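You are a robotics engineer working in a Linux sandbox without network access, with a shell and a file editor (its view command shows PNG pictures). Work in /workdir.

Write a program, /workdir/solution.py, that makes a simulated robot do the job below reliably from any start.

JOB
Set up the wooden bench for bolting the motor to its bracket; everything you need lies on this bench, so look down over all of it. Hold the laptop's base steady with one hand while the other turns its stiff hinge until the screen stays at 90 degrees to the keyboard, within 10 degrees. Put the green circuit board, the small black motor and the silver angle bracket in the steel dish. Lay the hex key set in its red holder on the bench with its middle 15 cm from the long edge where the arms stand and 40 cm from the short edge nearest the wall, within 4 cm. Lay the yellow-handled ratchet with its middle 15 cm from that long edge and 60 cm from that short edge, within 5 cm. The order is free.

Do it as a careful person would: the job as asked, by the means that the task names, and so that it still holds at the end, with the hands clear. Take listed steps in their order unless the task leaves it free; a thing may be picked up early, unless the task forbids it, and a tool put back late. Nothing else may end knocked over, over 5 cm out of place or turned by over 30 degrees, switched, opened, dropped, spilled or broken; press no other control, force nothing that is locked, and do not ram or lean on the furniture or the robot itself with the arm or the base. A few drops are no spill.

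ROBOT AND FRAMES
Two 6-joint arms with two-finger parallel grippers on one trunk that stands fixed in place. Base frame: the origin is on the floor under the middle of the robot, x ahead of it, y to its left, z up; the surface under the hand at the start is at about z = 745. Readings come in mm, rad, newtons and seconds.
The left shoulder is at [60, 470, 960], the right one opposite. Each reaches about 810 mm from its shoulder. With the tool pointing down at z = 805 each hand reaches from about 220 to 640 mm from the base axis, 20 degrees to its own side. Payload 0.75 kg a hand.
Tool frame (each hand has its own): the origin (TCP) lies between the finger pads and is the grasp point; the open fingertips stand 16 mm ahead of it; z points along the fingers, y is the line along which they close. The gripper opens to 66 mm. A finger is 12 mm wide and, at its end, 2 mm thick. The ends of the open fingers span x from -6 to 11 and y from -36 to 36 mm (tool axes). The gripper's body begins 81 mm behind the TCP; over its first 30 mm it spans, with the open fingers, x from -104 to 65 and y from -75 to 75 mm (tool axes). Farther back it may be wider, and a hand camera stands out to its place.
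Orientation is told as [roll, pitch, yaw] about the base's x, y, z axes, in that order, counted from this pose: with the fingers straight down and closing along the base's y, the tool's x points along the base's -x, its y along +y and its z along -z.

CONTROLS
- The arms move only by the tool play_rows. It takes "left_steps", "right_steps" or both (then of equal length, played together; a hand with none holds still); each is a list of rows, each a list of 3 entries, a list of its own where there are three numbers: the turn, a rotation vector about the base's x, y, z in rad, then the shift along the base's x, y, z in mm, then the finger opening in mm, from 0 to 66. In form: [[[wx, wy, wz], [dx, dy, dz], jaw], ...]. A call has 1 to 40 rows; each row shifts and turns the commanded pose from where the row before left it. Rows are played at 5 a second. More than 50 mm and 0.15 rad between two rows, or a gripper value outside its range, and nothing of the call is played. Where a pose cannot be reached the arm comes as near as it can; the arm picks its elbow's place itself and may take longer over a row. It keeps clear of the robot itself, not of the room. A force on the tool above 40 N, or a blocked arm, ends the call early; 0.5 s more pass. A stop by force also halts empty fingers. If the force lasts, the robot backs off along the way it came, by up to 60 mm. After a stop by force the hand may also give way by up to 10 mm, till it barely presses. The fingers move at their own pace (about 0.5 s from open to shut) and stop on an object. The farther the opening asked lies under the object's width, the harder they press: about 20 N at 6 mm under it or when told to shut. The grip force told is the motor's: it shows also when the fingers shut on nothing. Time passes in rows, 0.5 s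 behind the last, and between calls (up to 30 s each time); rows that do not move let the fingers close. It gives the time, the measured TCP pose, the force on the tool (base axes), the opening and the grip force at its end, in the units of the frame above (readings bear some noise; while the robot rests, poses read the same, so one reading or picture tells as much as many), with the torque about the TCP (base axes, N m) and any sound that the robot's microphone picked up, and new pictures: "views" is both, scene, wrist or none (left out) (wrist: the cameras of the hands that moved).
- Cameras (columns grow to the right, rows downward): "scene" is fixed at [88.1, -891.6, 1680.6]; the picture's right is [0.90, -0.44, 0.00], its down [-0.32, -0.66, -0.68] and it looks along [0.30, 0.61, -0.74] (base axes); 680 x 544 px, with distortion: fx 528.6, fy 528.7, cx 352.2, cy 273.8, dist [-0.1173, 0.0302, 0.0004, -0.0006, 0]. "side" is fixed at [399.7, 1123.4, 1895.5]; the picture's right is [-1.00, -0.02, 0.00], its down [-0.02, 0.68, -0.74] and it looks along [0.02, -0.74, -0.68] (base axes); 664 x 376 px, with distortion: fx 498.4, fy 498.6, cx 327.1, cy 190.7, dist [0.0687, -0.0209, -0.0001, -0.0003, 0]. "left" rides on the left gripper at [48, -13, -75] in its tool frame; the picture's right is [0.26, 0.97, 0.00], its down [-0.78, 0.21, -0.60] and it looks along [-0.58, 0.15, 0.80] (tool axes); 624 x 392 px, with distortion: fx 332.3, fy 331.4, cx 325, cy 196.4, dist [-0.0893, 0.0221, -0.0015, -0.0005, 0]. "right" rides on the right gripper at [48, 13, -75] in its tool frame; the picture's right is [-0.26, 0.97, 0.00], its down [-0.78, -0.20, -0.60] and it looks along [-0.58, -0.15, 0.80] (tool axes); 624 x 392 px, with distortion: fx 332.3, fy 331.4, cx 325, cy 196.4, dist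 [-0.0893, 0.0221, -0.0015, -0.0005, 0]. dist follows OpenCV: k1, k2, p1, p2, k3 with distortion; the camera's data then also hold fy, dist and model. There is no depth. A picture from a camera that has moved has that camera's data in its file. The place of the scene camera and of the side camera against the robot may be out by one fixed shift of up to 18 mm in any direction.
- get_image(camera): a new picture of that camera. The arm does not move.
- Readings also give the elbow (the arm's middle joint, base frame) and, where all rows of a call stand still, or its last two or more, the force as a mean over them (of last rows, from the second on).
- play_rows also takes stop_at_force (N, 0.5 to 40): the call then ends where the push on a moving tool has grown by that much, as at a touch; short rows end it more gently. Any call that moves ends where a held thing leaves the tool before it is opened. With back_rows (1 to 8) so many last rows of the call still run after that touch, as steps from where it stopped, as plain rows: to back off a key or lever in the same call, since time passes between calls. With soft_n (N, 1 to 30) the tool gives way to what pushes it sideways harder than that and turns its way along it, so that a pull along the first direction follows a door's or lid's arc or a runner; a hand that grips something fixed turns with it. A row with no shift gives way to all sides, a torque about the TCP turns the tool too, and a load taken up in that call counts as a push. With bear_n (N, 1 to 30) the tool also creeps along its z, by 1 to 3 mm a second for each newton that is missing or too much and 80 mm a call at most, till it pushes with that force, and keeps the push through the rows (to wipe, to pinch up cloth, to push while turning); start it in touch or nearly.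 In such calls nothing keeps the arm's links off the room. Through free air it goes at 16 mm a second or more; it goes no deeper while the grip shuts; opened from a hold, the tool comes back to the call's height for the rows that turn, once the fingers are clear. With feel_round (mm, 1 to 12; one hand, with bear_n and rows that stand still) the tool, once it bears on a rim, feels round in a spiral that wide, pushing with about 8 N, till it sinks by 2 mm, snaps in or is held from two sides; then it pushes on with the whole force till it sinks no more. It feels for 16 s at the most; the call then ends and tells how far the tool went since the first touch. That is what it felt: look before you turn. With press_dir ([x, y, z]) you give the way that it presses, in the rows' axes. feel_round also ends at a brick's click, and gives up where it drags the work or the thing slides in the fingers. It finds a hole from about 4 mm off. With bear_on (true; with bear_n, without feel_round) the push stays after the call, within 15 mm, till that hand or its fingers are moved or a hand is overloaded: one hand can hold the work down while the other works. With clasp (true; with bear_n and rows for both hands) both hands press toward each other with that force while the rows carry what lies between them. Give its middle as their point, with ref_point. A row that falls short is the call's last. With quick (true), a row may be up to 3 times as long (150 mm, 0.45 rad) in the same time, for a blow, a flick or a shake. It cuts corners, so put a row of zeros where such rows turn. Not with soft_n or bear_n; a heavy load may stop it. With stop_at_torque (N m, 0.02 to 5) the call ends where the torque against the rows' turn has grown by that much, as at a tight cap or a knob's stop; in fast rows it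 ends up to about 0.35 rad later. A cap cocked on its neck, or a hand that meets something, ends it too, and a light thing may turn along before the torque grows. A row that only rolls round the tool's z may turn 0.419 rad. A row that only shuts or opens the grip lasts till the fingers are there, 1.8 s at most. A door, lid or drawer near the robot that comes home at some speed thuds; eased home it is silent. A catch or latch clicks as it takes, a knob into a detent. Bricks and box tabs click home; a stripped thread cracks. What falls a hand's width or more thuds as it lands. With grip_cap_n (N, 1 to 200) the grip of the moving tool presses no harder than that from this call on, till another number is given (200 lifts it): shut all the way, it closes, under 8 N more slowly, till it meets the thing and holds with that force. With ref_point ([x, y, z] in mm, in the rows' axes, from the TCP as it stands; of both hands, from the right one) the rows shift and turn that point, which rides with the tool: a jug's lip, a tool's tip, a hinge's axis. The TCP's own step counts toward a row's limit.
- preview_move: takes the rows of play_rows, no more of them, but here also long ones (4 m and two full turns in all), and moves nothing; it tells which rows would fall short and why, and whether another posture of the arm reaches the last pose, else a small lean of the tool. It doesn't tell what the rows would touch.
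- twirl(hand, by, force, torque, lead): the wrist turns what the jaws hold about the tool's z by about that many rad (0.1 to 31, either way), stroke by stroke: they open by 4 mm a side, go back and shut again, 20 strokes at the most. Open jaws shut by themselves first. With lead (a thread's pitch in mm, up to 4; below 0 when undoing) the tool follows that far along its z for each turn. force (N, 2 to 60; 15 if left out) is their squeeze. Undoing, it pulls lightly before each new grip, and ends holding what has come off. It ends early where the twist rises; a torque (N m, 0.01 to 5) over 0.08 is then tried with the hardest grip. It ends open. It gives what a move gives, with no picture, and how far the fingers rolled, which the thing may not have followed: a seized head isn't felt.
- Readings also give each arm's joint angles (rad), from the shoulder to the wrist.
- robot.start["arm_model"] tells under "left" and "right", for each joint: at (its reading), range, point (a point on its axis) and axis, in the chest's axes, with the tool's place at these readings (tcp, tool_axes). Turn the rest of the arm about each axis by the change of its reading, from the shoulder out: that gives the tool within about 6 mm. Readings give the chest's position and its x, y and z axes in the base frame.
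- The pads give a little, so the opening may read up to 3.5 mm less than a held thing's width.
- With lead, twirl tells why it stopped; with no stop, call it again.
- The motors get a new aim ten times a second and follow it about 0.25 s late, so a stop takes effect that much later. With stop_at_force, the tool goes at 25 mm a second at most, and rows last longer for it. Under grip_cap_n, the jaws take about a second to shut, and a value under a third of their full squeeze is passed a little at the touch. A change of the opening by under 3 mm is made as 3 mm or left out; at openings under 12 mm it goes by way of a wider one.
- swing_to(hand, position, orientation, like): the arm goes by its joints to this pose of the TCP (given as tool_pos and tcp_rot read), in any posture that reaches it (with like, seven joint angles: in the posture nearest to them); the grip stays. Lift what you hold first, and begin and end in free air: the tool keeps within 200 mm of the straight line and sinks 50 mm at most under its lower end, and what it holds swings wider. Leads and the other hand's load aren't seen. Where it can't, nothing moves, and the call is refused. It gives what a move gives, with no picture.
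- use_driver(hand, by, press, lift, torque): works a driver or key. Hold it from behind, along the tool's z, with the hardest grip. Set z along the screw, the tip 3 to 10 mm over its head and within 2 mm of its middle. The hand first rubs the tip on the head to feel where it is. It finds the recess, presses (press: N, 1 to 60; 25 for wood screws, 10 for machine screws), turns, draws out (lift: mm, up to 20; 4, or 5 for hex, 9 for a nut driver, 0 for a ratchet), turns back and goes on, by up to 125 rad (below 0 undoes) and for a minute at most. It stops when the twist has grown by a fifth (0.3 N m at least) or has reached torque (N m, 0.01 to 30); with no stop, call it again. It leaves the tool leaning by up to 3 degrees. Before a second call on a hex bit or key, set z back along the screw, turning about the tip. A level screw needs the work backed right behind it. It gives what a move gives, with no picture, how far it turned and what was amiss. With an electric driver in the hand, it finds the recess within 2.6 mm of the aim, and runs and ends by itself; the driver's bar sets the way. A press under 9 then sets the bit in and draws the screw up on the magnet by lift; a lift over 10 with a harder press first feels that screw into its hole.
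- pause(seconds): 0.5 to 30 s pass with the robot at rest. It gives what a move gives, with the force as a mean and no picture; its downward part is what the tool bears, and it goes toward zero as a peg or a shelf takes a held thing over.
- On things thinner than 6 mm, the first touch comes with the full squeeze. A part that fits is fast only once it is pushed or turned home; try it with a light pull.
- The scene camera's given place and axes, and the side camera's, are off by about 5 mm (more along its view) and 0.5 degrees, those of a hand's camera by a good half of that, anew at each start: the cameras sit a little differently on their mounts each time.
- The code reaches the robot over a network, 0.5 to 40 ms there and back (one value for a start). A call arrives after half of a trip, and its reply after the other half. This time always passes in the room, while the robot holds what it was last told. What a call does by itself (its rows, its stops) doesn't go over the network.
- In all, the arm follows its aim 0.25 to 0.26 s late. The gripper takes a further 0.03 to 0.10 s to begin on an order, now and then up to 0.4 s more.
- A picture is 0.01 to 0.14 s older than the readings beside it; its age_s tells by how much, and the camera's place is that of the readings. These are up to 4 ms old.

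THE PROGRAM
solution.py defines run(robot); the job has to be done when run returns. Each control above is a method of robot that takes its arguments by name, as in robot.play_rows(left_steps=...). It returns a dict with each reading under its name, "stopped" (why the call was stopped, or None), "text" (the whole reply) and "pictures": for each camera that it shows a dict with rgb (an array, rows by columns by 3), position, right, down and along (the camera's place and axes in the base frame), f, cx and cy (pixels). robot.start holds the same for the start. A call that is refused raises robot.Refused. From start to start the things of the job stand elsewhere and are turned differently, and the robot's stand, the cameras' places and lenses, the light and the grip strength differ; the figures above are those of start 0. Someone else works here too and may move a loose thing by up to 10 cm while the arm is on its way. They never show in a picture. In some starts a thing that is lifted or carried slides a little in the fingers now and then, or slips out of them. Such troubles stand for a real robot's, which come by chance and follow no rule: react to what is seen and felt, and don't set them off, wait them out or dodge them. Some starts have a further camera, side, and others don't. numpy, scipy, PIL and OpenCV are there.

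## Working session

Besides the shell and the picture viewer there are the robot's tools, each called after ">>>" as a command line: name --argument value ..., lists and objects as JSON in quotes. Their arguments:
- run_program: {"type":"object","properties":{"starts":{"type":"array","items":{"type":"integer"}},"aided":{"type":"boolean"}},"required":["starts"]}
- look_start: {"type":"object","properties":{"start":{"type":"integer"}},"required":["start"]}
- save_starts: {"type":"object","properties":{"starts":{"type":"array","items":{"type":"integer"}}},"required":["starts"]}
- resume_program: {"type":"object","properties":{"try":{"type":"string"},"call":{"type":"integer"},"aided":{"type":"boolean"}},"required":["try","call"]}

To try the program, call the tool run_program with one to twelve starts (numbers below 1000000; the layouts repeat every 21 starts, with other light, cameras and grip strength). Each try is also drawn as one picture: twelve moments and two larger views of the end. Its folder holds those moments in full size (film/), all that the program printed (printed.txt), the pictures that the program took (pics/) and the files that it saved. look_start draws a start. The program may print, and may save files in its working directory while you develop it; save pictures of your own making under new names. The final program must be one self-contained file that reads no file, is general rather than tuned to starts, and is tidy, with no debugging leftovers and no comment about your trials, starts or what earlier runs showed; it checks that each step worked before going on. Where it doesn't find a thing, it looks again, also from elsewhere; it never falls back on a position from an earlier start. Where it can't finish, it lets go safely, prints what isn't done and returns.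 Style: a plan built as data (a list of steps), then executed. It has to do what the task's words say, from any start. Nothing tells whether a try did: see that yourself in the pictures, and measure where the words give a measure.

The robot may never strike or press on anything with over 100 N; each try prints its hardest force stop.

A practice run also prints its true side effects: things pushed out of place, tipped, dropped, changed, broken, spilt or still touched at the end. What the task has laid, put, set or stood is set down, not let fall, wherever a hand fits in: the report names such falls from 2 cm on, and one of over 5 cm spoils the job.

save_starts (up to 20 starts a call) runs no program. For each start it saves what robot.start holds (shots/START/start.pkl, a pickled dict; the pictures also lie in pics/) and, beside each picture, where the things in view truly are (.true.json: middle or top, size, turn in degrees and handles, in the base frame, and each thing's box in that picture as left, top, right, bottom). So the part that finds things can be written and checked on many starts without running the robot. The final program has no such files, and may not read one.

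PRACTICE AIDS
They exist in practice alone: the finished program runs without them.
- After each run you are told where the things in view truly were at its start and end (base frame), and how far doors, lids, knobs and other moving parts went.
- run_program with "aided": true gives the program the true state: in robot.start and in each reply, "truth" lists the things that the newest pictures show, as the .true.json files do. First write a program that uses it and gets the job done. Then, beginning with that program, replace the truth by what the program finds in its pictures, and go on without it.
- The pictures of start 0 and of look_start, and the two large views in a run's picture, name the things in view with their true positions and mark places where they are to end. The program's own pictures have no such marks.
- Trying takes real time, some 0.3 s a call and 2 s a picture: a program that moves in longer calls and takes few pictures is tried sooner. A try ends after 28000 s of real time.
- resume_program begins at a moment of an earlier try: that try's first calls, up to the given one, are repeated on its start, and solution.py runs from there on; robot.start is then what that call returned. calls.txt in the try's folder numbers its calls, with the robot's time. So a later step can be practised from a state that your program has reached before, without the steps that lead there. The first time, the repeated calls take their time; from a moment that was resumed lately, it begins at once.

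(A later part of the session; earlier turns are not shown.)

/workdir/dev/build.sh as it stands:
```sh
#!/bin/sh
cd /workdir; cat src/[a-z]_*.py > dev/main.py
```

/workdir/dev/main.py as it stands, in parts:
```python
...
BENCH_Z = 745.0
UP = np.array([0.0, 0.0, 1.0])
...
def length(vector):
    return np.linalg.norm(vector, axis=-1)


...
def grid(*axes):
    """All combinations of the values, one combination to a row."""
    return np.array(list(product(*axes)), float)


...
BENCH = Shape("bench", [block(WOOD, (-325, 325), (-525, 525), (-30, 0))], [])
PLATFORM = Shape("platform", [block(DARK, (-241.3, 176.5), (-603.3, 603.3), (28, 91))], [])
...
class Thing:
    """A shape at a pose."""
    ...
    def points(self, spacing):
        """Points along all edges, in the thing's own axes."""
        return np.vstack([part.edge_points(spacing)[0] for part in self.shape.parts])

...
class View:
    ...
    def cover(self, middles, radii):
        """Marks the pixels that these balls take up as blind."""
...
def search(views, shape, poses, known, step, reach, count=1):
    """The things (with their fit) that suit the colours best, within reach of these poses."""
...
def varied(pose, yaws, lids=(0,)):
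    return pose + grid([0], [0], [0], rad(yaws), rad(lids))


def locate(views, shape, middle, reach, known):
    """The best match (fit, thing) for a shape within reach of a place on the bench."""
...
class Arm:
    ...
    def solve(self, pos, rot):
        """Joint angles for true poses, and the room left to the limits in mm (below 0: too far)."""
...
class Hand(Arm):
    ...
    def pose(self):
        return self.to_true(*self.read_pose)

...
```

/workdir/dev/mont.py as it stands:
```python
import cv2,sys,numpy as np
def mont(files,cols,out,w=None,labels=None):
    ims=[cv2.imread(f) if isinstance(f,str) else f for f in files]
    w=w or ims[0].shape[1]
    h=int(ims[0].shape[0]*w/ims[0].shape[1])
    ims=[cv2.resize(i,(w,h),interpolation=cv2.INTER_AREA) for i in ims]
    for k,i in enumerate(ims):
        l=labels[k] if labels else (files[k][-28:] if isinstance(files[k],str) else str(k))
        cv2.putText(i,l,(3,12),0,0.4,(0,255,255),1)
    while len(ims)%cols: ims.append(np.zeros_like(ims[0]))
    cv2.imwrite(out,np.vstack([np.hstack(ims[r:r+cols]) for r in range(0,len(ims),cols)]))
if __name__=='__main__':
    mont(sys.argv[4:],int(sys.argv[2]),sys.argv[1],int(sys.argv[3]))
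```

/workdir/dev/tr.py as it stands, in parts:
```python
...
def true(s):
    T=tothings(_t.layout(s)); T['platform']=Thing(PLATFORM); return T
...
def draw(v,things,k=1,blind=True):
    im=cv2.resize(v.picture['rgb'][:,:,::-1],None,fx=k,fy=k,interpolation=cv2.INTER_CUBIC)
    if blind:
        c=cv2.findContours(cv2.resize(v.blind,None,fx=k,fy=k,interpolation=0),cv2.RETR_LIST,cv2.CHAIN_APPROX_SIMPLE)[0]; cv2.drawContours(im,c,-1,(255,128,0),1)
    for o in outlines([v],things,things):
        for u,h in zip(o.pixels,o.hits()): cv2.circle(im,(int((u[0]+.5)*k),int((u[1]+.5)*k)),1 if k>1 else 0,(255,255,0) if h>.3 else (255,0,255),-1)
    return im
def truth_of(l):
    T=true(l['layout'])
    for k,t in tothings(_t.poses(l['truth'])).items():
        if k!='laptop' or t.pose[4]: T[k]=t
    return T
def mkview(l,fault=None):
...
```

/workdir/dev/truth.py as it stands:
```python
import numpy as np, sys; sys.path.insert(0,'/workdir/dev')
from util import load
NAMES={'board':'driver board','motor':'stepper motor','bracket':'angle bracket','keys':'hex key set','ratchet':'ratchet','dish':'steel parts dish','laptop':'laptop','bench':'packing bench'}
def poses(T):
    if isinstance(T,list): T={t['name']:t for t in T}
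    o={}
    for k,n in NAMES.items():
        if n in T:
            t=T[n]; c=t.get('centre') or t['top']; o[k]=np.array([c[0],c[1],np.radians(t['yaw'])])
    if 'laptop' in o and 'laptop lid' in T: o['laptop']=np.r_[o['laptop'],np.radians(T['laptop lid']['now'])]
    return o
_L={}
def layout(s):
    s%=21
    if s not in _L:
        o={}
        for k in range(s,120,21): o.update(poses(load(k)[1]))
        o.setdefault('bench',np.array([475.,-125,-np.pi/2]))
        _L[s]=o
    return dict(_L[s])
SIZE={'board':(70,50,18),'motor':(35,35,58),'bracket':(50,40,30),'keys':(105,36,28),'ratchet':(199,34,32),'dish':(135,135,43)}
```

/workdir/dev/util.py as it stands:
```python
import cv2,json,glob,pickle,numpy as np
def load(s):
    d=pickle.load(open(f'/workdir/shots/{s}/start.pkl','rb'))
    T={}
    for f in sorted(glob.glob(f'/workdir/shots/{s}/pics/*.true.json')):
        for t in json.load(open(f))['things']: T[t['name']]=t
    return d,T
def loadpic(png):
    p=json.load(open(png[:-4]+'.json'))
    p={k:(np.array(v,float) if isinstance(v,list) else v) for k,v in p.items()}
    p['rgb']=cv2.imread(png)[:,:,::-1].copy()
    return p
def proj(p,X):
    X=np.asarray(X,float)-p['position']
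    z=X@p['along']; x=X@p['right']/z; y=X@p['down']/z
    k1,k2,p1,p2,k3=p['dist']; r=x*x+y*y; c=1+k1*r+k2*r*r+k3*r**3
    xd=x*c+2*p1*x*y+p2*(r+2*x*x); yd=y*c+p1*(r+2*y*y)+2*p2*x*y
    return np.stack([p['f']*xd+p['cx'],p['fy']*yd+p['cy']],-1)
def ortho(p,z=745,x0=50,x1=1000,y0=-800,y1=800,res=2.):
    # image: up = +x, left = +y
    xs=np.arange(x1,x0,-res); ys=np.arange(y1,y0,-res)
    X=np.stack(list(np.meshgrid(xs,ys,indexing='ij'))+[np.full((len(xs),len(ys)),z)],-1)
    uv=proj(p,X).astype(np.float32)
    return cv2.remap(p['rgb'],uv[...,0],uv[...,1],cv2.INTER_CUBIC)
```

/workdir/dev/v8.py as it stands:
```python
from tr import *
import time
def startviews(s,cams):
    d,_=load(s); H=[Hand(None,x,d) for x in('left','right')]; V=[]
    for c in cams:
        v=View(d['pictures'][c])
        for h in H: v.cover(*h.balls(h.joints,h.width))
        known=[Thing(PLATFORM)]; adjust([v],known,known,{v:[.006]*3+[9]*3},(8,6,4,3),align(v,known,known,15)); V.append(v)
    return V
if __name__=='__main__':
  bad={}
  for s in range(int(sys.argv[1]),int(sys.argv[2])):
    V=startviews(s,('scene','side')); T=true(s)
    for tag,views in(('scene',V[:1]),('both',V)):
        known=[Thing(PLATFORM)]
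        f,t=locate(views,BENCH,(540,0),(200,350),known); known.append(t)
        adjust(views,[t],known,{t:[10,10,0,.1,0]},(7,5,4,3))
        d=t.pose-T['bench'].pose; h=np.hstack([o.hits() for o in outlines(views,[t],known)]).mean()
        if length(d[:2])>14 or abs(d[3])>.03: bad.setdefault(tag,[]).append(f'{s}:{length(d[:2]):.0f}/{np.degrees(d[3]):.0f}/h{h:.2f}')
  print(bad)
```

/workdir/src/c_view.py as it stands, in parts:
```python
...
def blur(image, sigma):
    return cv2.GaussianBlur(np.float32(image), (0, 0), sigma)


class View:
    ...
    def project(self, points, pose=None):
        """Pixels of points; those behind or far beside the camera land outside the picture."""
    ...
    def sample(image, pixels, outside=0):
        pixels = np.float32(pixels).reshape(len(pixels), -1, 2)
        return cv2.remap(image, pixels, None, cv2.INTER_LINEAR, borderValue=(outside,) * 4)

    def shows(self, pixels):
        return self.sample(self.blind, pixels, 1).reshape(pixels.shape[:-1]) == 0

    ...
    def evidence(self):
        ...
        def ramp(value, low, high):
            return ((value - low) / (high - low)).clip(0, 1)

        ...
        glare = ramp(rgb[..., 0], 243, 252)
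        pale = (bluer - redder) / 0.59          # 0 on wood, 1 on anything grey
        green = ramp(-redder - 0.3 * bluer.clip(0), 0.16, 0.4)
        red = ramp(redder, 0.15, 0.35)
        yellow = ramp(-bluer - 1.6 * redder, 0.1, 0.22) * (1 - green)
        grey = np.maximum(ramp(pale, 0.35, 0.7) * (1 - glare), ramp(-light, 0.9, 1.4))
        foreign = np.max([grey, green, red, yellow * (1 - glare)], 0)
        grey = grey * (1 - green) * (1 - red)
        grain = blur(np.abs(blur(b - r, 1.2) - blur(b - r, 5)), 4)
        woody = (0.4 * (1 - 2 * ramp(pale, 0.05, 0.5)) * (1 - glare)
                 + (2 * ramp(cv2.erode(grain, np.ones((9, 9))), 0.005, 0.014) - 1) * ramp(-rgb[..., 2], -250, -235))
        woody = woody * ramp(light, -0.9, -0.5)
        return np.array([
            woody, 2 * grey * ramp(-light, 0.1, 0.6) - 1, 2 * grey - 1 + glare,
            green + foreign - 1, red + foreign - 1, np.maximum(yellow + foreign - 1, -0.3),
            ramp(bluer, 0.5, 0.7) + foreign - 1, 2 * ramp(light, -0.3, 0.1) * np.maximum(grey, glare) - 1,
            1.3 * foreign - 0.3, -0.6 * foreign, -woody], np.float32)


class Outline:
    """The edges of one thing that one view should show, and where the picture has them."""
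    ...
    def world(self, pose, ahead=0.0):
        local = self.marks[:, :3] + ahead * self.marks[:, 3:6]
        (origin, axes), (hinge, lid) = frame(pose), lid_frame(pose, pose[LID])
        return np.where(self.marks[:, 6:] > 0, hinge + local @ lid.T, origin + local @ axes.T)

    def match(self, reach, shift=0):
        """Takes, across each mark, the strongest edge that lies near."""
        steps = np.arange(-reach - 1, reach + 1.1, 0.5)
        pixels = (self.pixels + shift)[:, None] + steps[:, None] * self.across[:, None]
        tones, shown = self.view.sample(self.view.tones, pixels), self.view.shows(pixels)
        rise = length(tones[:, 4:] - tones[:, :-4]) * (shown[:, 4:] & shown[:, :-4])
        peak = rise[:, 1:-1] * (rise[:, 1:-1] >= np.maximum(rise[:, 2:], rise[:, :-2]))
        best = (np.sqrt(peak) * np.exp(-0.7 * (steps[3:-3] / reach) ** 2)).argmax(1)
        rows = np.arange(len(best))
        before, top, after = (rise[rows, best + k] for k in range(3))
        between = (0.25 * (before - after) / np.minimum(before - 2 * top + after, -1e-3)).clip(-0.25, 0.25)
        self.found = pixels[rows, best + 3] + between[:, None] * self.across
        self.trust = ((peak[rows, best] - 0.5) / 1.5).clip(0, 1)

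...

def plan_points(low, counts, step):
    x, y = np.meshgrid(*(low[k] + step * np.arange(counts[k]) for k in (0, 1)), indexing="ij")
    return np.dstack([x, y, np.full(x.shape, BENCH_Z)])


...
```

View /workdir/dev/m.png

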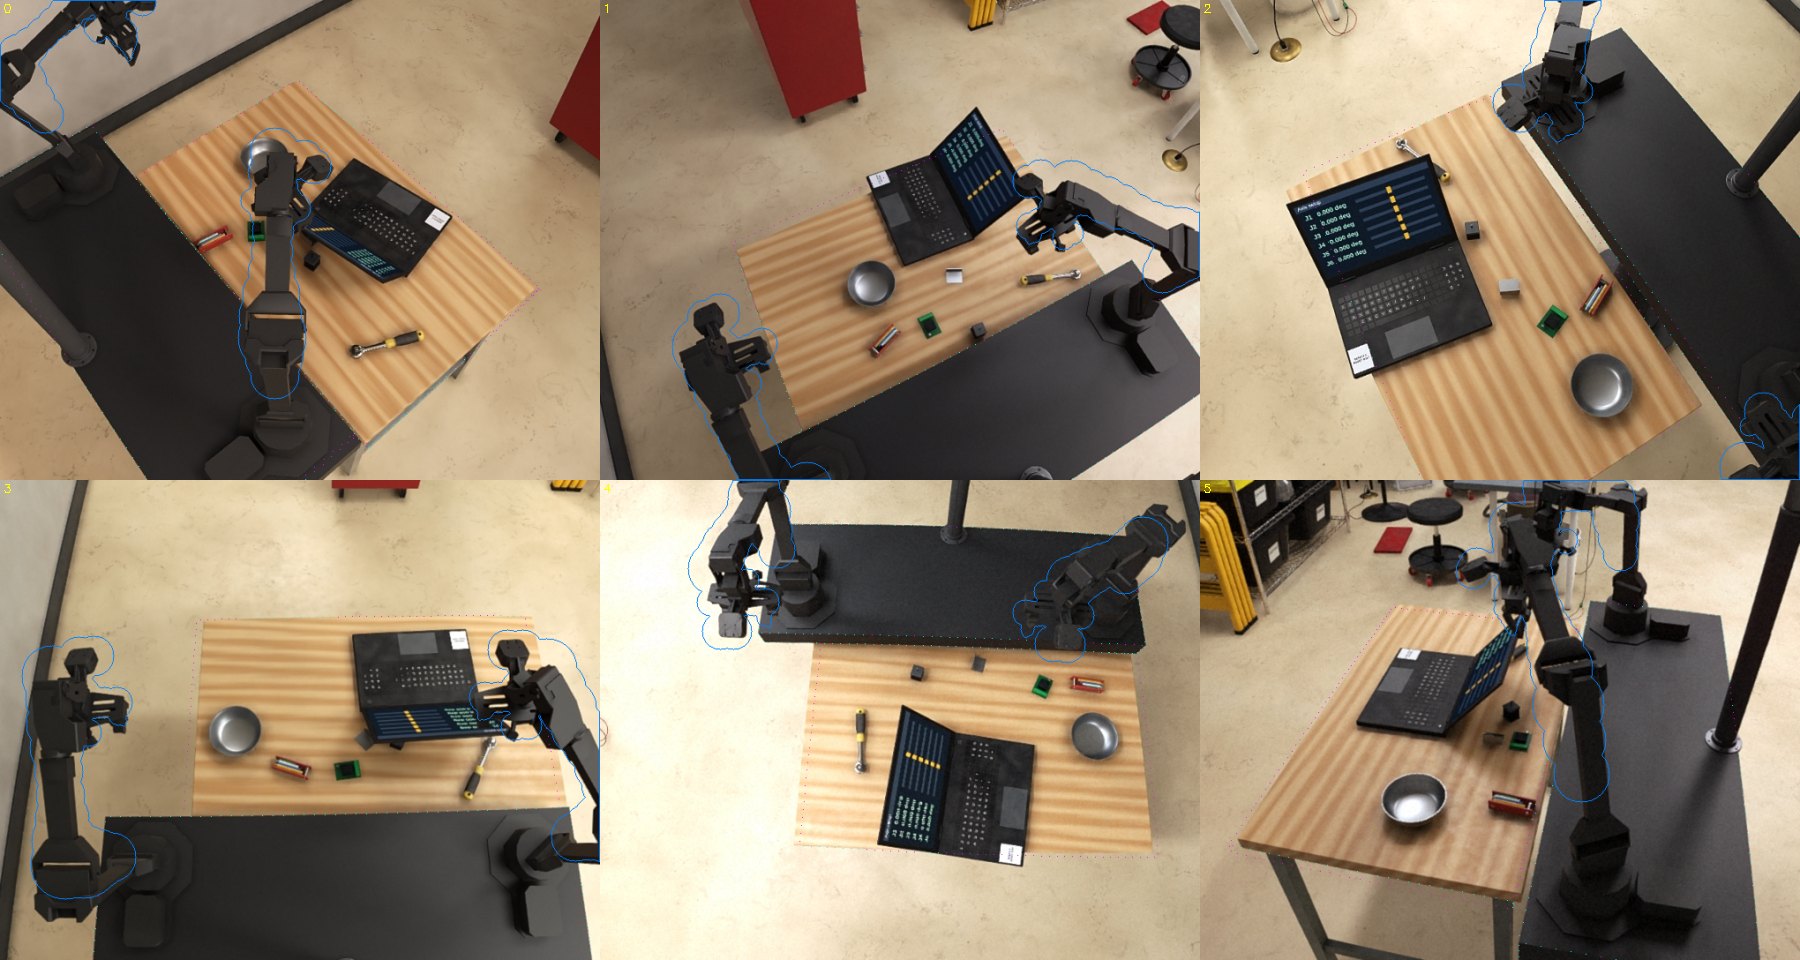

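```bash
cd /workdir; export OMP_NUM_THREADS=1 OPENBLAS_NUM_THREADS=1; python - <<'E'
p='src/c_view.py'; s=open(p).read()
a=s.index("    def match(self, reach, shift=0):"); b=s.index("def plan_points")
s=s[:a]+'''    def slopes(self, item):
        """How the marks' pixels move with each entry (first axis) of a view's or thing's pose."""
        poses = {self.view: self.view.pose, self.thing: self.thing.pose}
        if item not in poses:
            return np.zeros((len(item.pose),) + self.pixels.shape)
        nudged = [{**poses, item: pose} for pose in item.pose + 1e-4 * np.eye(len(item.pose))]
        return 1e4 * (np.array([self.view.project(self.world(one[self.thing]), one[self.view])
                                for one in nudged]) - self.pixels)

    def match(self, reach):
        """How far across each mark the strongest near edge lies, and how clear that edge is."""
        steps = np.arange(-reach - 1, reach + 1.1, 0.5)
        pixels = self.pixels[:, None] + steps[:, None] * self.across[:, None]
        tones, shown = self.view.sample(self.view.tones, pixels), self.view.shows(pixels)
        rise = length(tones[:, 4:] - tones[:, :-4]) * (shown[:, 4:] & shown[:, :-4])
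        peak = rise[:, 1:-1] * (rise[:, 1:-1] >= np.maximum(rise[:, 2:], rise[:, :-2]))
        best = (np.sqrt(peak) * np.exp(-0.7 * (steps[3:-3] / reach) ** 2)).argmax(1)
        rows = np.arange(len(best))
        before, top, after = (rise[rows, best + k] for k in range(3))
        between = (0.25 * (before - after) / np.minimum(before - 2 * top + after, -1e-3)).clip(-0.25, 0.25)
        return steps[best + 3] + between, ((peak[rows, best] - 0.5) / 1.5).clip(0, 1)

    def hits(self):
        """For each mark, how surely the picture has an edge just there."""
        misses, trust = self.match(3)
        return trust * (np.abs(misses) < 1.5)


def outlines(views, things, among):
    every = [Outline(view, thing, among) for view in views for thing in things]
    return [outline for outline in every if len(outline.marks)]


def adjust(views, things, among, loose, reaches):
    """Moves the views and things in `loose`, each entry by about its spread, till the edges fit."""
    spreads = np.hstack(list(loose.values()))
    gone = np.zeros(len(spreads))
    for reach in reaches:
        seen = outlines(views, things, among)
        if not seen:
            return
        misses, trust = np.hstack([outline.match(reach) for outline in seen])
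        slopes = spreads * np.vstack([np.hstack([(outline.slopes(item) * outline.across).sum(2).T for item in loose])
                                      for outline in seen])
        weights = trust / 4
        for _ in range(5):
            step = np.linalg.solve(slopes.T * weights @ slopes + np.eye(len(spreads)),
                                   slopes.T * weights @ misses - gone)
            weights = trust / 4 / (1 + ((misses - slopes @ step) / (reach / 4)) ** 2)
        gone += step
        changes = step * spreads
        for item in loose:
            change, changes = np.split(changes, [len(item.pose)])
            item.pose += change


def align(views, things, among, item, limits, count=17):
    """Changes the pose of a view or thing, within limits, to where the most edges meet."""
    shares = grid(*[np.linspace(-1, 1, count) if limit else [0] for limit in limits])
    strength = np.full(len(shares), 1e-3)
    for outline in outlines(views, things, among):
        view = outline.view
        pixels = outline.pixels + np.tensordot(shares * limits, outline.slopes(item), 1)
        one, other = (np.float32(pixels + side * outline.across) for side in (2.5, -2.5))
        soft = blur(view.tones, 1.5)
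        rise = length(view.sample(soft, one) - view.sample(soft, other))
        strength += (rise.clip(max=4) * (view.shows(one) & view.shows(other))).sum(1)
    item.pose += limits * shares[(strength * (1 - 0.1 * length(shares) ** 2)).argmax()]


'''+s[b:]
open(p,'w').write(s)
p='dev/v8.py'; s=open(p).read()
s=s.replace("adjust([v],known,known,{v:[.006]*3+[9]*3},(8,6,4,3),align(v,known,known,15))","align([v],known,known,v,[.025]*3+[0]*3,9); adjust([v],known,known,{v:[.006]*3+[9]*3},(8,6,4,3))")
s=s.replace("        adjust(views,[t],known,{t:[10,10,0,.1,0]},(7,5,4,3))","        align(views,[t],known,t,[50,50,0,.08,0],21); adjust(views,[t],known,{t:[10,10,0,.1,0]},(5,4,3))")
s=s.replace(">14 or",">9 or")
open(p,'w').write(s)
E
sh dev/build.sh; time (python dev/v8.py 0 60 & python dev/v8.py 60 120; wait)
```

```text
{'scene': ['0:12/-0/h0.54', '6:13/-0/h0.48', '7:21/-0/h0.39', '11:19/0/h0.33', '12:11/3/h0.26', '15:22/0/h0.67', '19:34/0/h0.45', '20:16/-0/h0.43', '21:5/-3/h0.35', '28:12/0/h0.54', '30:14/-0/h0.44', '33:45/1/h0.32', '36:12/0/h0.45', '37:20/-0/h0.51', '40:30/0/h0.48', '41:17/-0/h0.50', '42:28/0/h0.45', '48:20/0/h0.53', '49:15/0/h0.43', '51:20/-0/h0.29', '52:20/-0/h0.44', '56:13/-0/h0.30', '58:15/-0/h0.46'], 'both': ['0:12/-1/h0.48', '7:22/-0/h0.34', '15:22/0/h0.59', '20:12/0/h0.26', '21:4/-3/h0.34', '28:12/0/h0.50', '36:27/-0/h0.40', '37:16/-0/h0.46', '39:13/-2/h0.38', '48:28/0/h0.38', '49:11/0/h0.44', '56:11/-1/h0.44']}
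{'scene': ['60:16/0/h0.39', '61:20/0/h0.61', '66:32/0/h0.52', '69:25/-0/h0.32', '70:19/0/h0.61', '75:15/0/h0.47', '77:19/-0/h0.34', '78:21/0/h0.64', '79:13/-0/h0.56', '82:19/0/h0.41', '90:19/-0/h0.44', '91:27/0/h0.34', '98:16/0/h0.56', '99:24/0/h0.53', '102:18/0/h0.45', '109:42/-0/h0.38', '110:33/-0/h0.51', '111:33/-0/h0.60', '112:11/0/h0.47', '113:16/0/h0.42', '116:13/0/h0.51'], 'both': ['61:20/0/h0.46', '69:41/0/h0.31', '70:20/0/h0.52', '77:18/-0/h0.44', '78:31/0/h0.52', '82:29/-0/h0.44', '90:25/0/h0.46', '92:31/-0/h0.40', '99:32/-0/h0.58', '106:9/-0/h0.51', '111:29/-0/h0.51', '112:19/0/h0.46', '113:15/0/h0.44']}
real	3m52.196s
user	6m46.417s
sys	0m45.559s
```

```bash
cd /workdir; export OMP_NUM_THREADS=1 OPENBLAS_NUM_THREADS=1; python - <<'E'
p='dev/v8.py'; s=open(p).read()
s=s.replace("(8,6,4,3)); V.append(v)","(8,6,4,3)); e=known[0].points(6)+BENCH_Z*UP; v.cover(e,np.full(len(e),8)); V.append(v)")
open(p,'w').write(s)
E
sh dev/build.sh; time (python dev/v8.py 0 60 & python dev/v8.py 60 120; wait)
```

```text
{'scene': ['60:16/0/h0.40', '63:24/-0/h0.27', '75:48/0/h0.30', '84:23/0/h0.30', '95:9/-0/h0.38', '96:54/0/h0.28', '105:23/-2/h0.36', '111:29/-0/h0.61', '117:45/-0/h0.35'], 'both': ['63:11/0/h0.37', '75:50/0/h0.34', '77:10/-1/h0.50', '96:34/-0/h0.26', '98:32/-0/h0.39', '106:9/-0/h0.51', '111:29/-0/h0.55', '117:30/0/h0.40', '119:18/-0/h0.39']}
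{'both': ['7:10/-2/h0.29', '9:18/-0/h0.41', '12:54/-4/h0.34', '30:18/-1/h0.43', '33:21/0/h0.47', '35:35/-1/h0.29', '39:13/-2/h0.38', '49:26/-0/h0.41', '54:22/-1/h0.53'], 'scene': ['12:70/-1/h0.32', '30:29/-0/h0.32', '33:45/1/h0.32', '51:30/-1/h0.28', '54:47/-0/h0.40']}
real	3m47.367s
user	6m41.504s
sys	0m40.763s
```

```bash
cd /workdir; export OMP_NUM_THREADS=1 OPENBLAS_NUM_THREADS=1; cat > dev/v9.py <<'E'
from v8 import *
ims=[]
for s in map(int,sys.argv[2:]):
    views=startviews(s,sys.argv[1].split(',')); T=true(s); known=[Thing(PLATFORM)]
    f,t=locate(views,BENCH,(540,0),(200,350),known); known.append(t); d0=t.pose-T['bench'].pose
    align(views,[t],known,t,[50,50,0,.08,0],21); d3=t.pose-T['bench'].pose
    adjust(views,[t],known,{t:[10,10,0,.1,0]},(5,4,3)); d1=t.pose-T['bench'].pose
    ims.append(draw(views[0],known))
    t2=Thing(BENCH,T['bench'].pose); adjust(views,[t2],[known[0],t2],{t2:[10,10,0,.1,0]},(5,4,3)); d2=t2.pose-T['bench'].pose
    print(s,d0[:2],d3[:2],d1[:2],d2[:2],np.degrees([d0[3],d3[3],d1[3],d2[3]]))
mont(ims[:4],2,'dev/m.png',680)
E
python dev/v9.py scene 12 75 63 111 96 30 51 84
```

```text
12 [29. 13.] [64. -7.] [70.  -5.8] [ 1.9 -4.3] [ 1.1 -0.3 -0.5  0.2]
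75 [3.8 7.6] [43.8  2.6] [48.4  0.7] [-0.6  0.8] [-3.2  0.9  0.1  0.3]
63 [ 15.  -10.2] [25.  -0.2] [23.5 -2.4] [-6.6 -2.6] [ 0.   0.  -0.  -0.1]
111 [ 15.  -12.6] [  5.  -27.6] [  2.4 -29.4] [  1.8 -10.5] [ 0.  -0.5 -0.  -0.1]
96 [29.  22.6] [54.  -2.4] [53.7 -1.8] [ 1.3 -1.9] [ 0.   0.   0.1 -0. ]
30 [23.6 18.6] [33.6 -1.4] [29.4  0.1] [-0.2  0.2] [ 0.   0.  -0.1  0.1]
51 [14.  15.6] [24.   5.6] [29.3  4.8] [-3.6  4.1] [-0.8 -0.3 -0.5  0.2]
84 [ 15. -12.] [20. -2.] [23.3 -0.7] [-2.2 -0.9] [0.  0.  0.3 0.1]
```

View /workdir/dev/m.png

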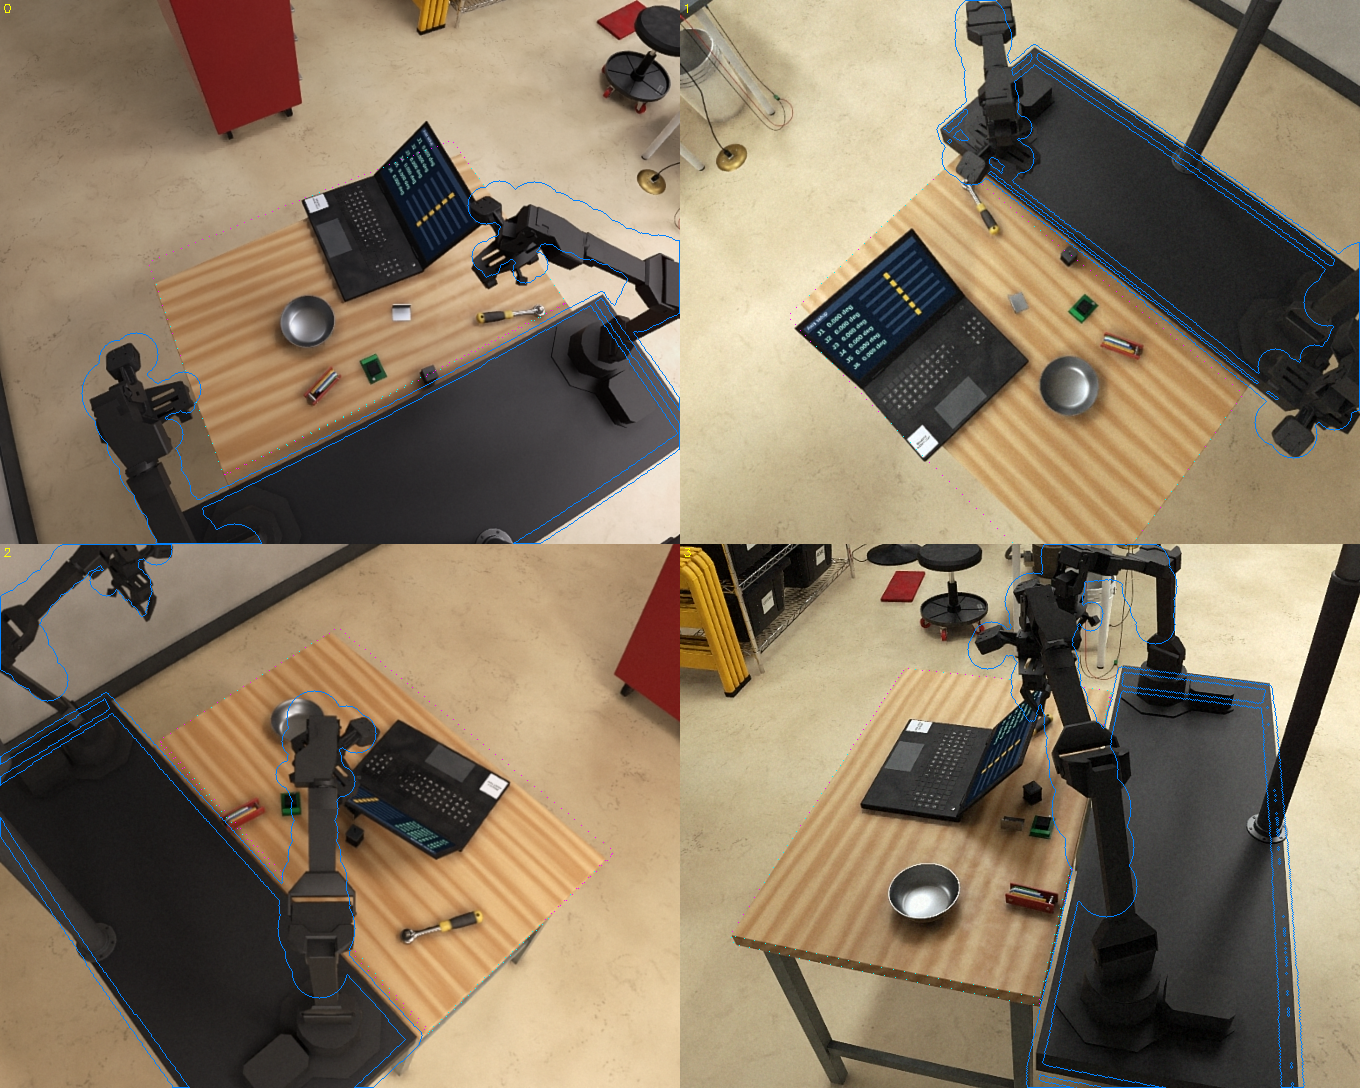

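```bash
cd /workdir; export OMP_NUM_THREADS=1 OPENBLAS_NUM_THREADS=1; python - <<'E'
p='src/c_view.py'; s=open(p).read()
a=s.index("        grain = blur("); b=s.index("        return np.array([\n            woody")
s=s[:a]+'''        lit = ramp(light, -0.9, -0.5) * (1 - green) * (1 - self.blind)
        grain = cv2.erode(blur(np.abs(blur(r - b, 1.2) - blur(r - b, 5)), 4), np.ones((13, 13)))
        warmer = r - b - blur(lit * (r - b), 18) / (blur(lit, 18) + 1e-3)
        woody = lit * ((ramp(grain, 0.005, 0.014) - 0.5) * ramp(-rgb[..., 2], -250, -235)
                       + (warmer / 0.06).clip(-1.5, 1.5))
'''+s[b:]
open(p,'w').write(s)
E
cat > dev/v10.py <<'E'
from v8 import *
E={}
for s in range(int(sys.argv[1]),120,2):
    V=startviews(s,('scene','side')); T=true(s)
    for tag,views in(('scene',V[:1]),('both',V)):
        known=[Thing(PLATFORM)]
        f,t=locate(views,BENCH,(540,0),(200,350),known); known.append(t); e=lambda t:(t.pose-T['bench'].pose)[[0,1,3]]*[1,1,57.3]
        r=[e(t)]; t2=Thing(BENCH,t.pose)
        adjust(views,[t],known,{t:[10,10,0,.03,0]},(5,4,3)); r.append(e(t))
        k2=[known[0],t2]; align(views,[t2],k2,t2,[16,16,0,.025,0],9); adjust(views,[t2],k2,{t2:[10,10,0,.03,0]},(4,3)); r.append(e(t2))
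        E[s,tag]=np.array(r)
pickle.dump(E,open(f'/tmp/e{sys.argv[1]}.pkl','wb'))
E
cat > dev/v10r.py <<'E'
import pickle,numpy as np
E={**pickle.load(open('/tmp/e0.pkl','rb')),**pickle.load(open('/tmp/e1.pkl','rb'))}
for tag in('scene','both'):
    K=sorted(k for k in E if k[1]==tag); A=np.array([E[k] for k in K])
    for j in range(A.shape[1]):
        d=np.hypot(A[:,j,0],A[:,j,1]); print(tag,j,'median',np.median(A[:,j],0).round(1),'p50/90',np.percentile(d,[50,90]).round(1),[f'{K[i][0]}:{A[i,j,0]:.0f},{A[i,j,1]:.0f},{A[i,j,2]:.0f}' for i in np.argsort(-d)[:9]])
E
sh dev/build.sh; time (python dev/v10.py 0 & python dev/v10.py 1; wait); python dev/v10r.py
```

```text
scene 0 median [3.  1.3 0. ] p50/90 [4.4 8. ] ['111:3,-28,0', '27:15,-1,0', '74:13,5,1', '83:12,5,0', '96:12,1,0', '51:5,9,0', '72:10,-3,-1', '21:10,3,0', '62:8,5,0']
scene 1 median [ 0.  -0.5  0. ] p50/90 [1.7 5.2] ['111:2,-29,-0', '105:-12,-3,-0', '95:-8,-3,-0', '74:8,2,1', '69:-2,-8,-0', '116:0,7,0', '27:5,-4,-0', '63:-6,-3,-0', '51:-3,5,0']
scene 2 median [-0.  -0.5  0. ] p50/90 [1.7 5.9] ['111:3,-29,0', '36:-22,-1,0', '105:-11,-14,-0', '0:-10,-10,-0', '95:-9,-3,-0', '63:-8,-3,-0', '27:6,-4,-0', '74:7,1,0', '116:0,7,0']
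both 0 median [3.  0.8 0. ] p50/90 [4.2 8.5] ['111:3,-28,0', '27:15,-1,0', '81:15,-2,0', '21:14,-1,-1', '74:12,5,0', '8:3,10,0', '42:10,-1,0', '62:8,5,0', '117:5,8,0']
both 1 median [ 0.  -0.4 -0. ] p50/90 [2.1 4.8] ['111:1,-29,-0', '8:0,11,0', '74:9,0,-1', '116:0,7,0', '95:-6,1,0', '27:5,-4,-0', '28:5,-0,-0', '6:1,5,0', '7:-1,-5,-0']
both 2 median [ 0.  -0.4 -0. ] p50/90 [2.1 5.6] ['111:1,-29,-0', '33:20,1,0', '77:13,-0,-0', '7:8,-6,-2', '106:-1,-9,-0', '39:-7,-5,-1', '74:8,0,-1', '27:6,-4,-0', '95:-7,1,0']
real	2m59.961s
user	5m49.671s
sys	0m1.512s
```

```bash
cd /workdir; export OMP_NUM_THREADS=1 OPENBLAS_NUM_THREADS=1; python - <<'E'
import sys; sys.path.insert(0,'dev')
from tr import *
F=pickle.load(open('dev/fits.pkl','rb'))
for st in ('0','3','20','66','15','27'):
    L=pickle.load(open(f'runs/013_start{st}/log.pkl','rb'))
    for c in('left','right'):
        for i,l in enumerate(L):
            if l['cam']==c and F[st,i][1]>.4 and 'hover' not in l['tag']: print(st,c[0],l['tag'][:9].ljust(9),np.degrees(F[st,i][0][:3]),F[st,i][0][3:],np.round(F[st,i][1],2),np.round(l['joints'][c],1))
E
```

```text
0 l start     [-1.1 -1.3 -1.2] [ 3.8 -6.2  2.7] 0.8 [-0.  -0.3  1.6  0.   1.9 -0. ]
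0 l look boar [-0.5 -1.1  1. ] [ 4.7 -1.4  1.8] 0.76 [0.7 0.7 1.4 0.5 1.1 1.5]
0 l look keys [-2.  -1.6  0.2] [ 1.2 -7.  -0.5] 0.7 [ 1.   0.6  1.4  0.1  1.4 -2.4]
0 l look dish [-1.3 -1.8  0.3] [ 2.5 -1.2 -4.7] 0.7 [ 0.5  0.7  1.2 -0.   1.2  0.5]
0 r start     [ 2.  -1.6 -2.5] [-5.5  4.   1.6] 0.73 [ 0.9 -0.1  1.3  0.   1.9  0.9]
0 r look ratc [ 1.9 -1.2 -2.4] [-6.7 -3.4 -5.3] 0.47 [-0.1  0.5  1.6  0.2  1.4  0.3]
3 l start     [-0.   2.   1.7] [-1.7 -7.9 -8.5] 0.77 [-0.  -0.3  1.6  0.   1.9 -0. ]
3 l look keys [-0.6  2.9  0.4] [-1.8 -9.8 -6.2] 0.49 [ 0.9  0.6  1.3  0.3  1.3 -1.9]
3 l look dish [1.  2.5 1.4] [-1.3  4.6 -5.1] 0.56 [ 0.6  0.3  1.9 -0.   1.   0.5]
3 r start     [-2.3  1.1  2.6] [-2.5  0.7  0.6] 0.69 [ 0.9 -0.1  1.4  0.   1.9  0.9]
3 r look brac [-2.3  1.5  3.8] [0.9 3.2 3.3] 0.73 [ 1.   0.8  1.1 -0.3  1.2  1.5]
3 r look moto [-3.   1.3  4.3] [1.5 4.1 1. ] 0.62 [ 0.8  0.3  2.  -0.7  0.7  1.7]
3 r look ratc [-3.7  1.6  4.8] [ 1.1  3.5 -2.7] 0.47 [-0.2  0.4  1.7  0.2  1.2  0.9]
20 l start     [ 1.5 -0.9  1.8] [ -2.8 -13.6  -3.6] 0.91 [ 0.  -0.3  1.6 -0.   1.9 -0. ]
20 l look boar [ 0.2 -0.3  1.7] [ 0.9 -3.8 -3.2] 0.88 [ 1.   0.4  1.8 -0.1  0.5 -2.9]
20 l look keys [-0.4  0.4  2.2] [ 1.1  0.5 -2.2] 0.69 [0.5 0.2 2.1 0.1 1.2 0.4]
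20 l look dish [0.2 1.3 3.1] [ -0.    4.3 -10.1] 0.78 [ 0.6  0.6  1.4 -0.   1.2  1.8]
20 r start     [ 0.6 -0.4  3.5] [12.7 -5.9 14.7] 0.6 [ 0.9 -0.   1.3  0.   1.9  0.9]
20 r look brac [ 1.3 -0.9  3.3] [4.5 3.5 1.3] 0.58 [ 1.1  0.3  1.9 -0.3  1.   2. ]
20 r look moto [-0.3 -1.7  4.2] [0.5 3.2 5.6] 0.58 [ 0.9  0.4  1.8  0.2  1.2 -2.4]
20 r look ratc [-0.6 -0.7  4. ] [ 0.1 -4.8  0.3] 0.53 [0.  0.1 2.3 0.2 0.6 2.4]
66 l start     [-1.1  2.4  1.8] [ -1.   -9.1 -13.1] 0.73 [-0.  -0.3  1.6  0.   1.9 -0. ]
66 l look keys [-1.8  2.5 -0.2] [-1.4 -7.1 -2.6] 0.48 [ 0.9  0.7  1.3  0.2  1.3 -1.9]
66 l look dish [0.5 4.3 1.2] [ 3.5  5.1 -0.2] 0.75 [ 0.6  0.3  1.9 -0.   1.   0.5]
66 r start     [-2.2  0.8  2.8] [-0.1 -4.  -3.8] 0.68 [ 0.9 -0.   1.3  0.   1.9  0.9]
66 r look brac [-2.4  1.4  4. ] [ 2.6 -3.4  0.4] 0.72 [ 1.   0.8  1.1 -0.3  1.2  1.5]
66 r look moto [-3.4  1.5  4.6] [ 5.6 -1.4 -0.6] 0.56 [ 0.8  0.3  2.  -0.7  0.7  1.7]
66 r look ratc [-4.3  1.9  5.2] [ 2.1  2.4 -3.8] 0.5 [-0.2  0.4  1.7  0.2  1.2  0.9]
15 l start     [-0.1 -0.3  0.4] [ 0.2 -2.   1. ] 0.41 [ 0.  -0.3  1.6 -0.   1.9  0. ]
15 l look dish [ 3.2  0.1 -2.4] [  2.  -12.   -0.9] 0.66 [ 0.5  0.7  1.5  0.2  0.6 -0.3]
15 r start     [ 3.8 -1.9  4.3] [11.   5.4  9.2] 0.57 [ 0.6 -0.1  1.4 -0.   1.9  0.6]
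15 r look brac [ 2.1 -1.1  3.2] [-1.5  4.1  4.8] 0.69 [ 1.1  0.6  1.5 -0.4  0.8 -2.2]
15 r look moto [ 3.4 -1.7  2.6] [-2.2  8.5 -8.1] 0.47 [ 1.1  0.9  1.1 -0.4  1.7  2.5]
15 r look keys [ 6.  -3.9  0.7] [6.2 2.4 2.3] 0.42 [ 1.   0.8  1.1  0.4  1.5 -1. ]
15 r look ratc [ 4.8 -4.3 -0.6] [ 2.4 -0.3 -6. ] 0.44 [-0.2  0.1  2.2 -0.   0.9 -0.9]
27 l start     [-1.2 -0.5  0.7] [-4.2 -2.9 -0.4] 0.66 [1.1 0.5 0.6 0.  2.1 1.1]
27 l look boar [-1.6 -0.4  2.9] [ 0.4 -2.5 -0.2] 0.67 [ 1.1  0.4  1.9 -0.1  0.6 -0.3]
27 l look keys [-1.9 -0.2  2.2] [ 2.6 -1.8  3.8] 0.72 [0.8 0.2 2.1 0.1 1.1 0.6]
27 l look dish [-1.4 -0.5  2.5] [ 3.4 -1.5 -3.4] 0.82 [0.5 0.4 1.7 0.  1.  0.2]
27 r start     [-3.6 -0.6 -3.7] [ 2.5  1.6 -4.6] 0.64 [1.  0.2 1.1 0.  1.9 1. ]
27 r look ratc [-1.3  1.6 -3.1] [-8.1  5.3  2.7] 0.46 [-0.1  0.3  2.2  0.9  0.9  1.1]
```

```bash
cd /workdir; export OMP_NUM_THREADS=1 OPENBLAS_NUM_THREADS=1; cat > dev/v11.py <<'E'
# reference faults for the hand pictures
from tr import *
out={}
for f in sorted(glob.glob('runs/013_*/log.pkl'))[int(sys.argv[1])::2]:
    L=pickle.load(open(f,'rb')); F={'left':np.zeros(6),'right':np.zeros(6)}; st=f.split('_start')[1][:-8]; txt=''
    for i,l in enumerate(L):
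        T=truth_of(l); th=list(T.values()); c=l['cam']
        if c not in F: continue
        first=l['tag']=='start'; best=None; k=l['tag'].split()[-1]
        for trial in range(1 if first else 4):
            v=mkview(l,F[c])
            if trial==0: align([v],th,th,v,[.11 if first else .07]*3+[0]*3)
            if trial==1: align([v],th,th,v,[0]*3+[18]*3)
            if trial==2:
                fit,t=search([v],T[k].shape,varied(T[k].pose,[-5,0,5]),[x for x in th if x is not T[k]],1.5,25)[0]
                v.pose[3:5]-=((t.pose[:3]-T[k].pose[:3])@v.plane)[:2]
            adjust([v],th,th,{v:[.05]*3+[10]*3 if first else [.03]*3+[7]*3},(12,9,7,5,4,3,3))
            H=np.hstack([o.hits() for o in outlines([v],th,th)]); h=H.mean()
            if best is None or h>best[1]: best=(v.pose,h,trial)
        txt+=f' {best[1]*100:.0f}{"abcd"[best[2]]}'
        if best[1]>.4: F[c]=best[0]
        out[st,i]=best
    print(st,txt,flush=True)
pickle.dump(out,open(f'dev/fits{sys.argv[1]}.pkl','wb'))
E
time (python dev/v11.py 0 & python dev/v11.py 1; wait)
```

```text
0  79a 59a 76c 69c 70a 75b 95c 62d
1  76a 64a 80b 79c 62c 72c 65a 70b 33a 36c 48a 54d 60a 48b
113  75a 71a 84c 82b 78a 75a 90b 75c 73a 64d
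15  43a 72a 69d 76c 70d 61a 43a 47b 39b 55c 64a 59b
17  61a 68a 66a 61c 47b 55c 72b 64a 73b 75b 62a 65c 68b 65a
18  87a 66a 70c 72b 74a 81a 96a 68b 54a
20  91a 72a 89a 86b 69b 87a 84b 71c 81c 61d 62a
27  74a 64a 69a 67a 77c 85a 96a 44b
3  79a 70a 82c 80a 66b 66a 27c 65b 75b 63b 61d 52c 63b 57b
66  79a 71a 72b 68b 70b 76d 72b 83c 72c 58c 57b 54b 64b 56a
79  66a 70a 81a 74a 69b 75b 71c 36b 49b 49b 52c
93  72a 49a 73a 76c 77b 68b 65b 73b 81b 85c 72a 70b 65c 60c
real	2m23.477s
user	4m0.429s
sys	0m28.133s
```

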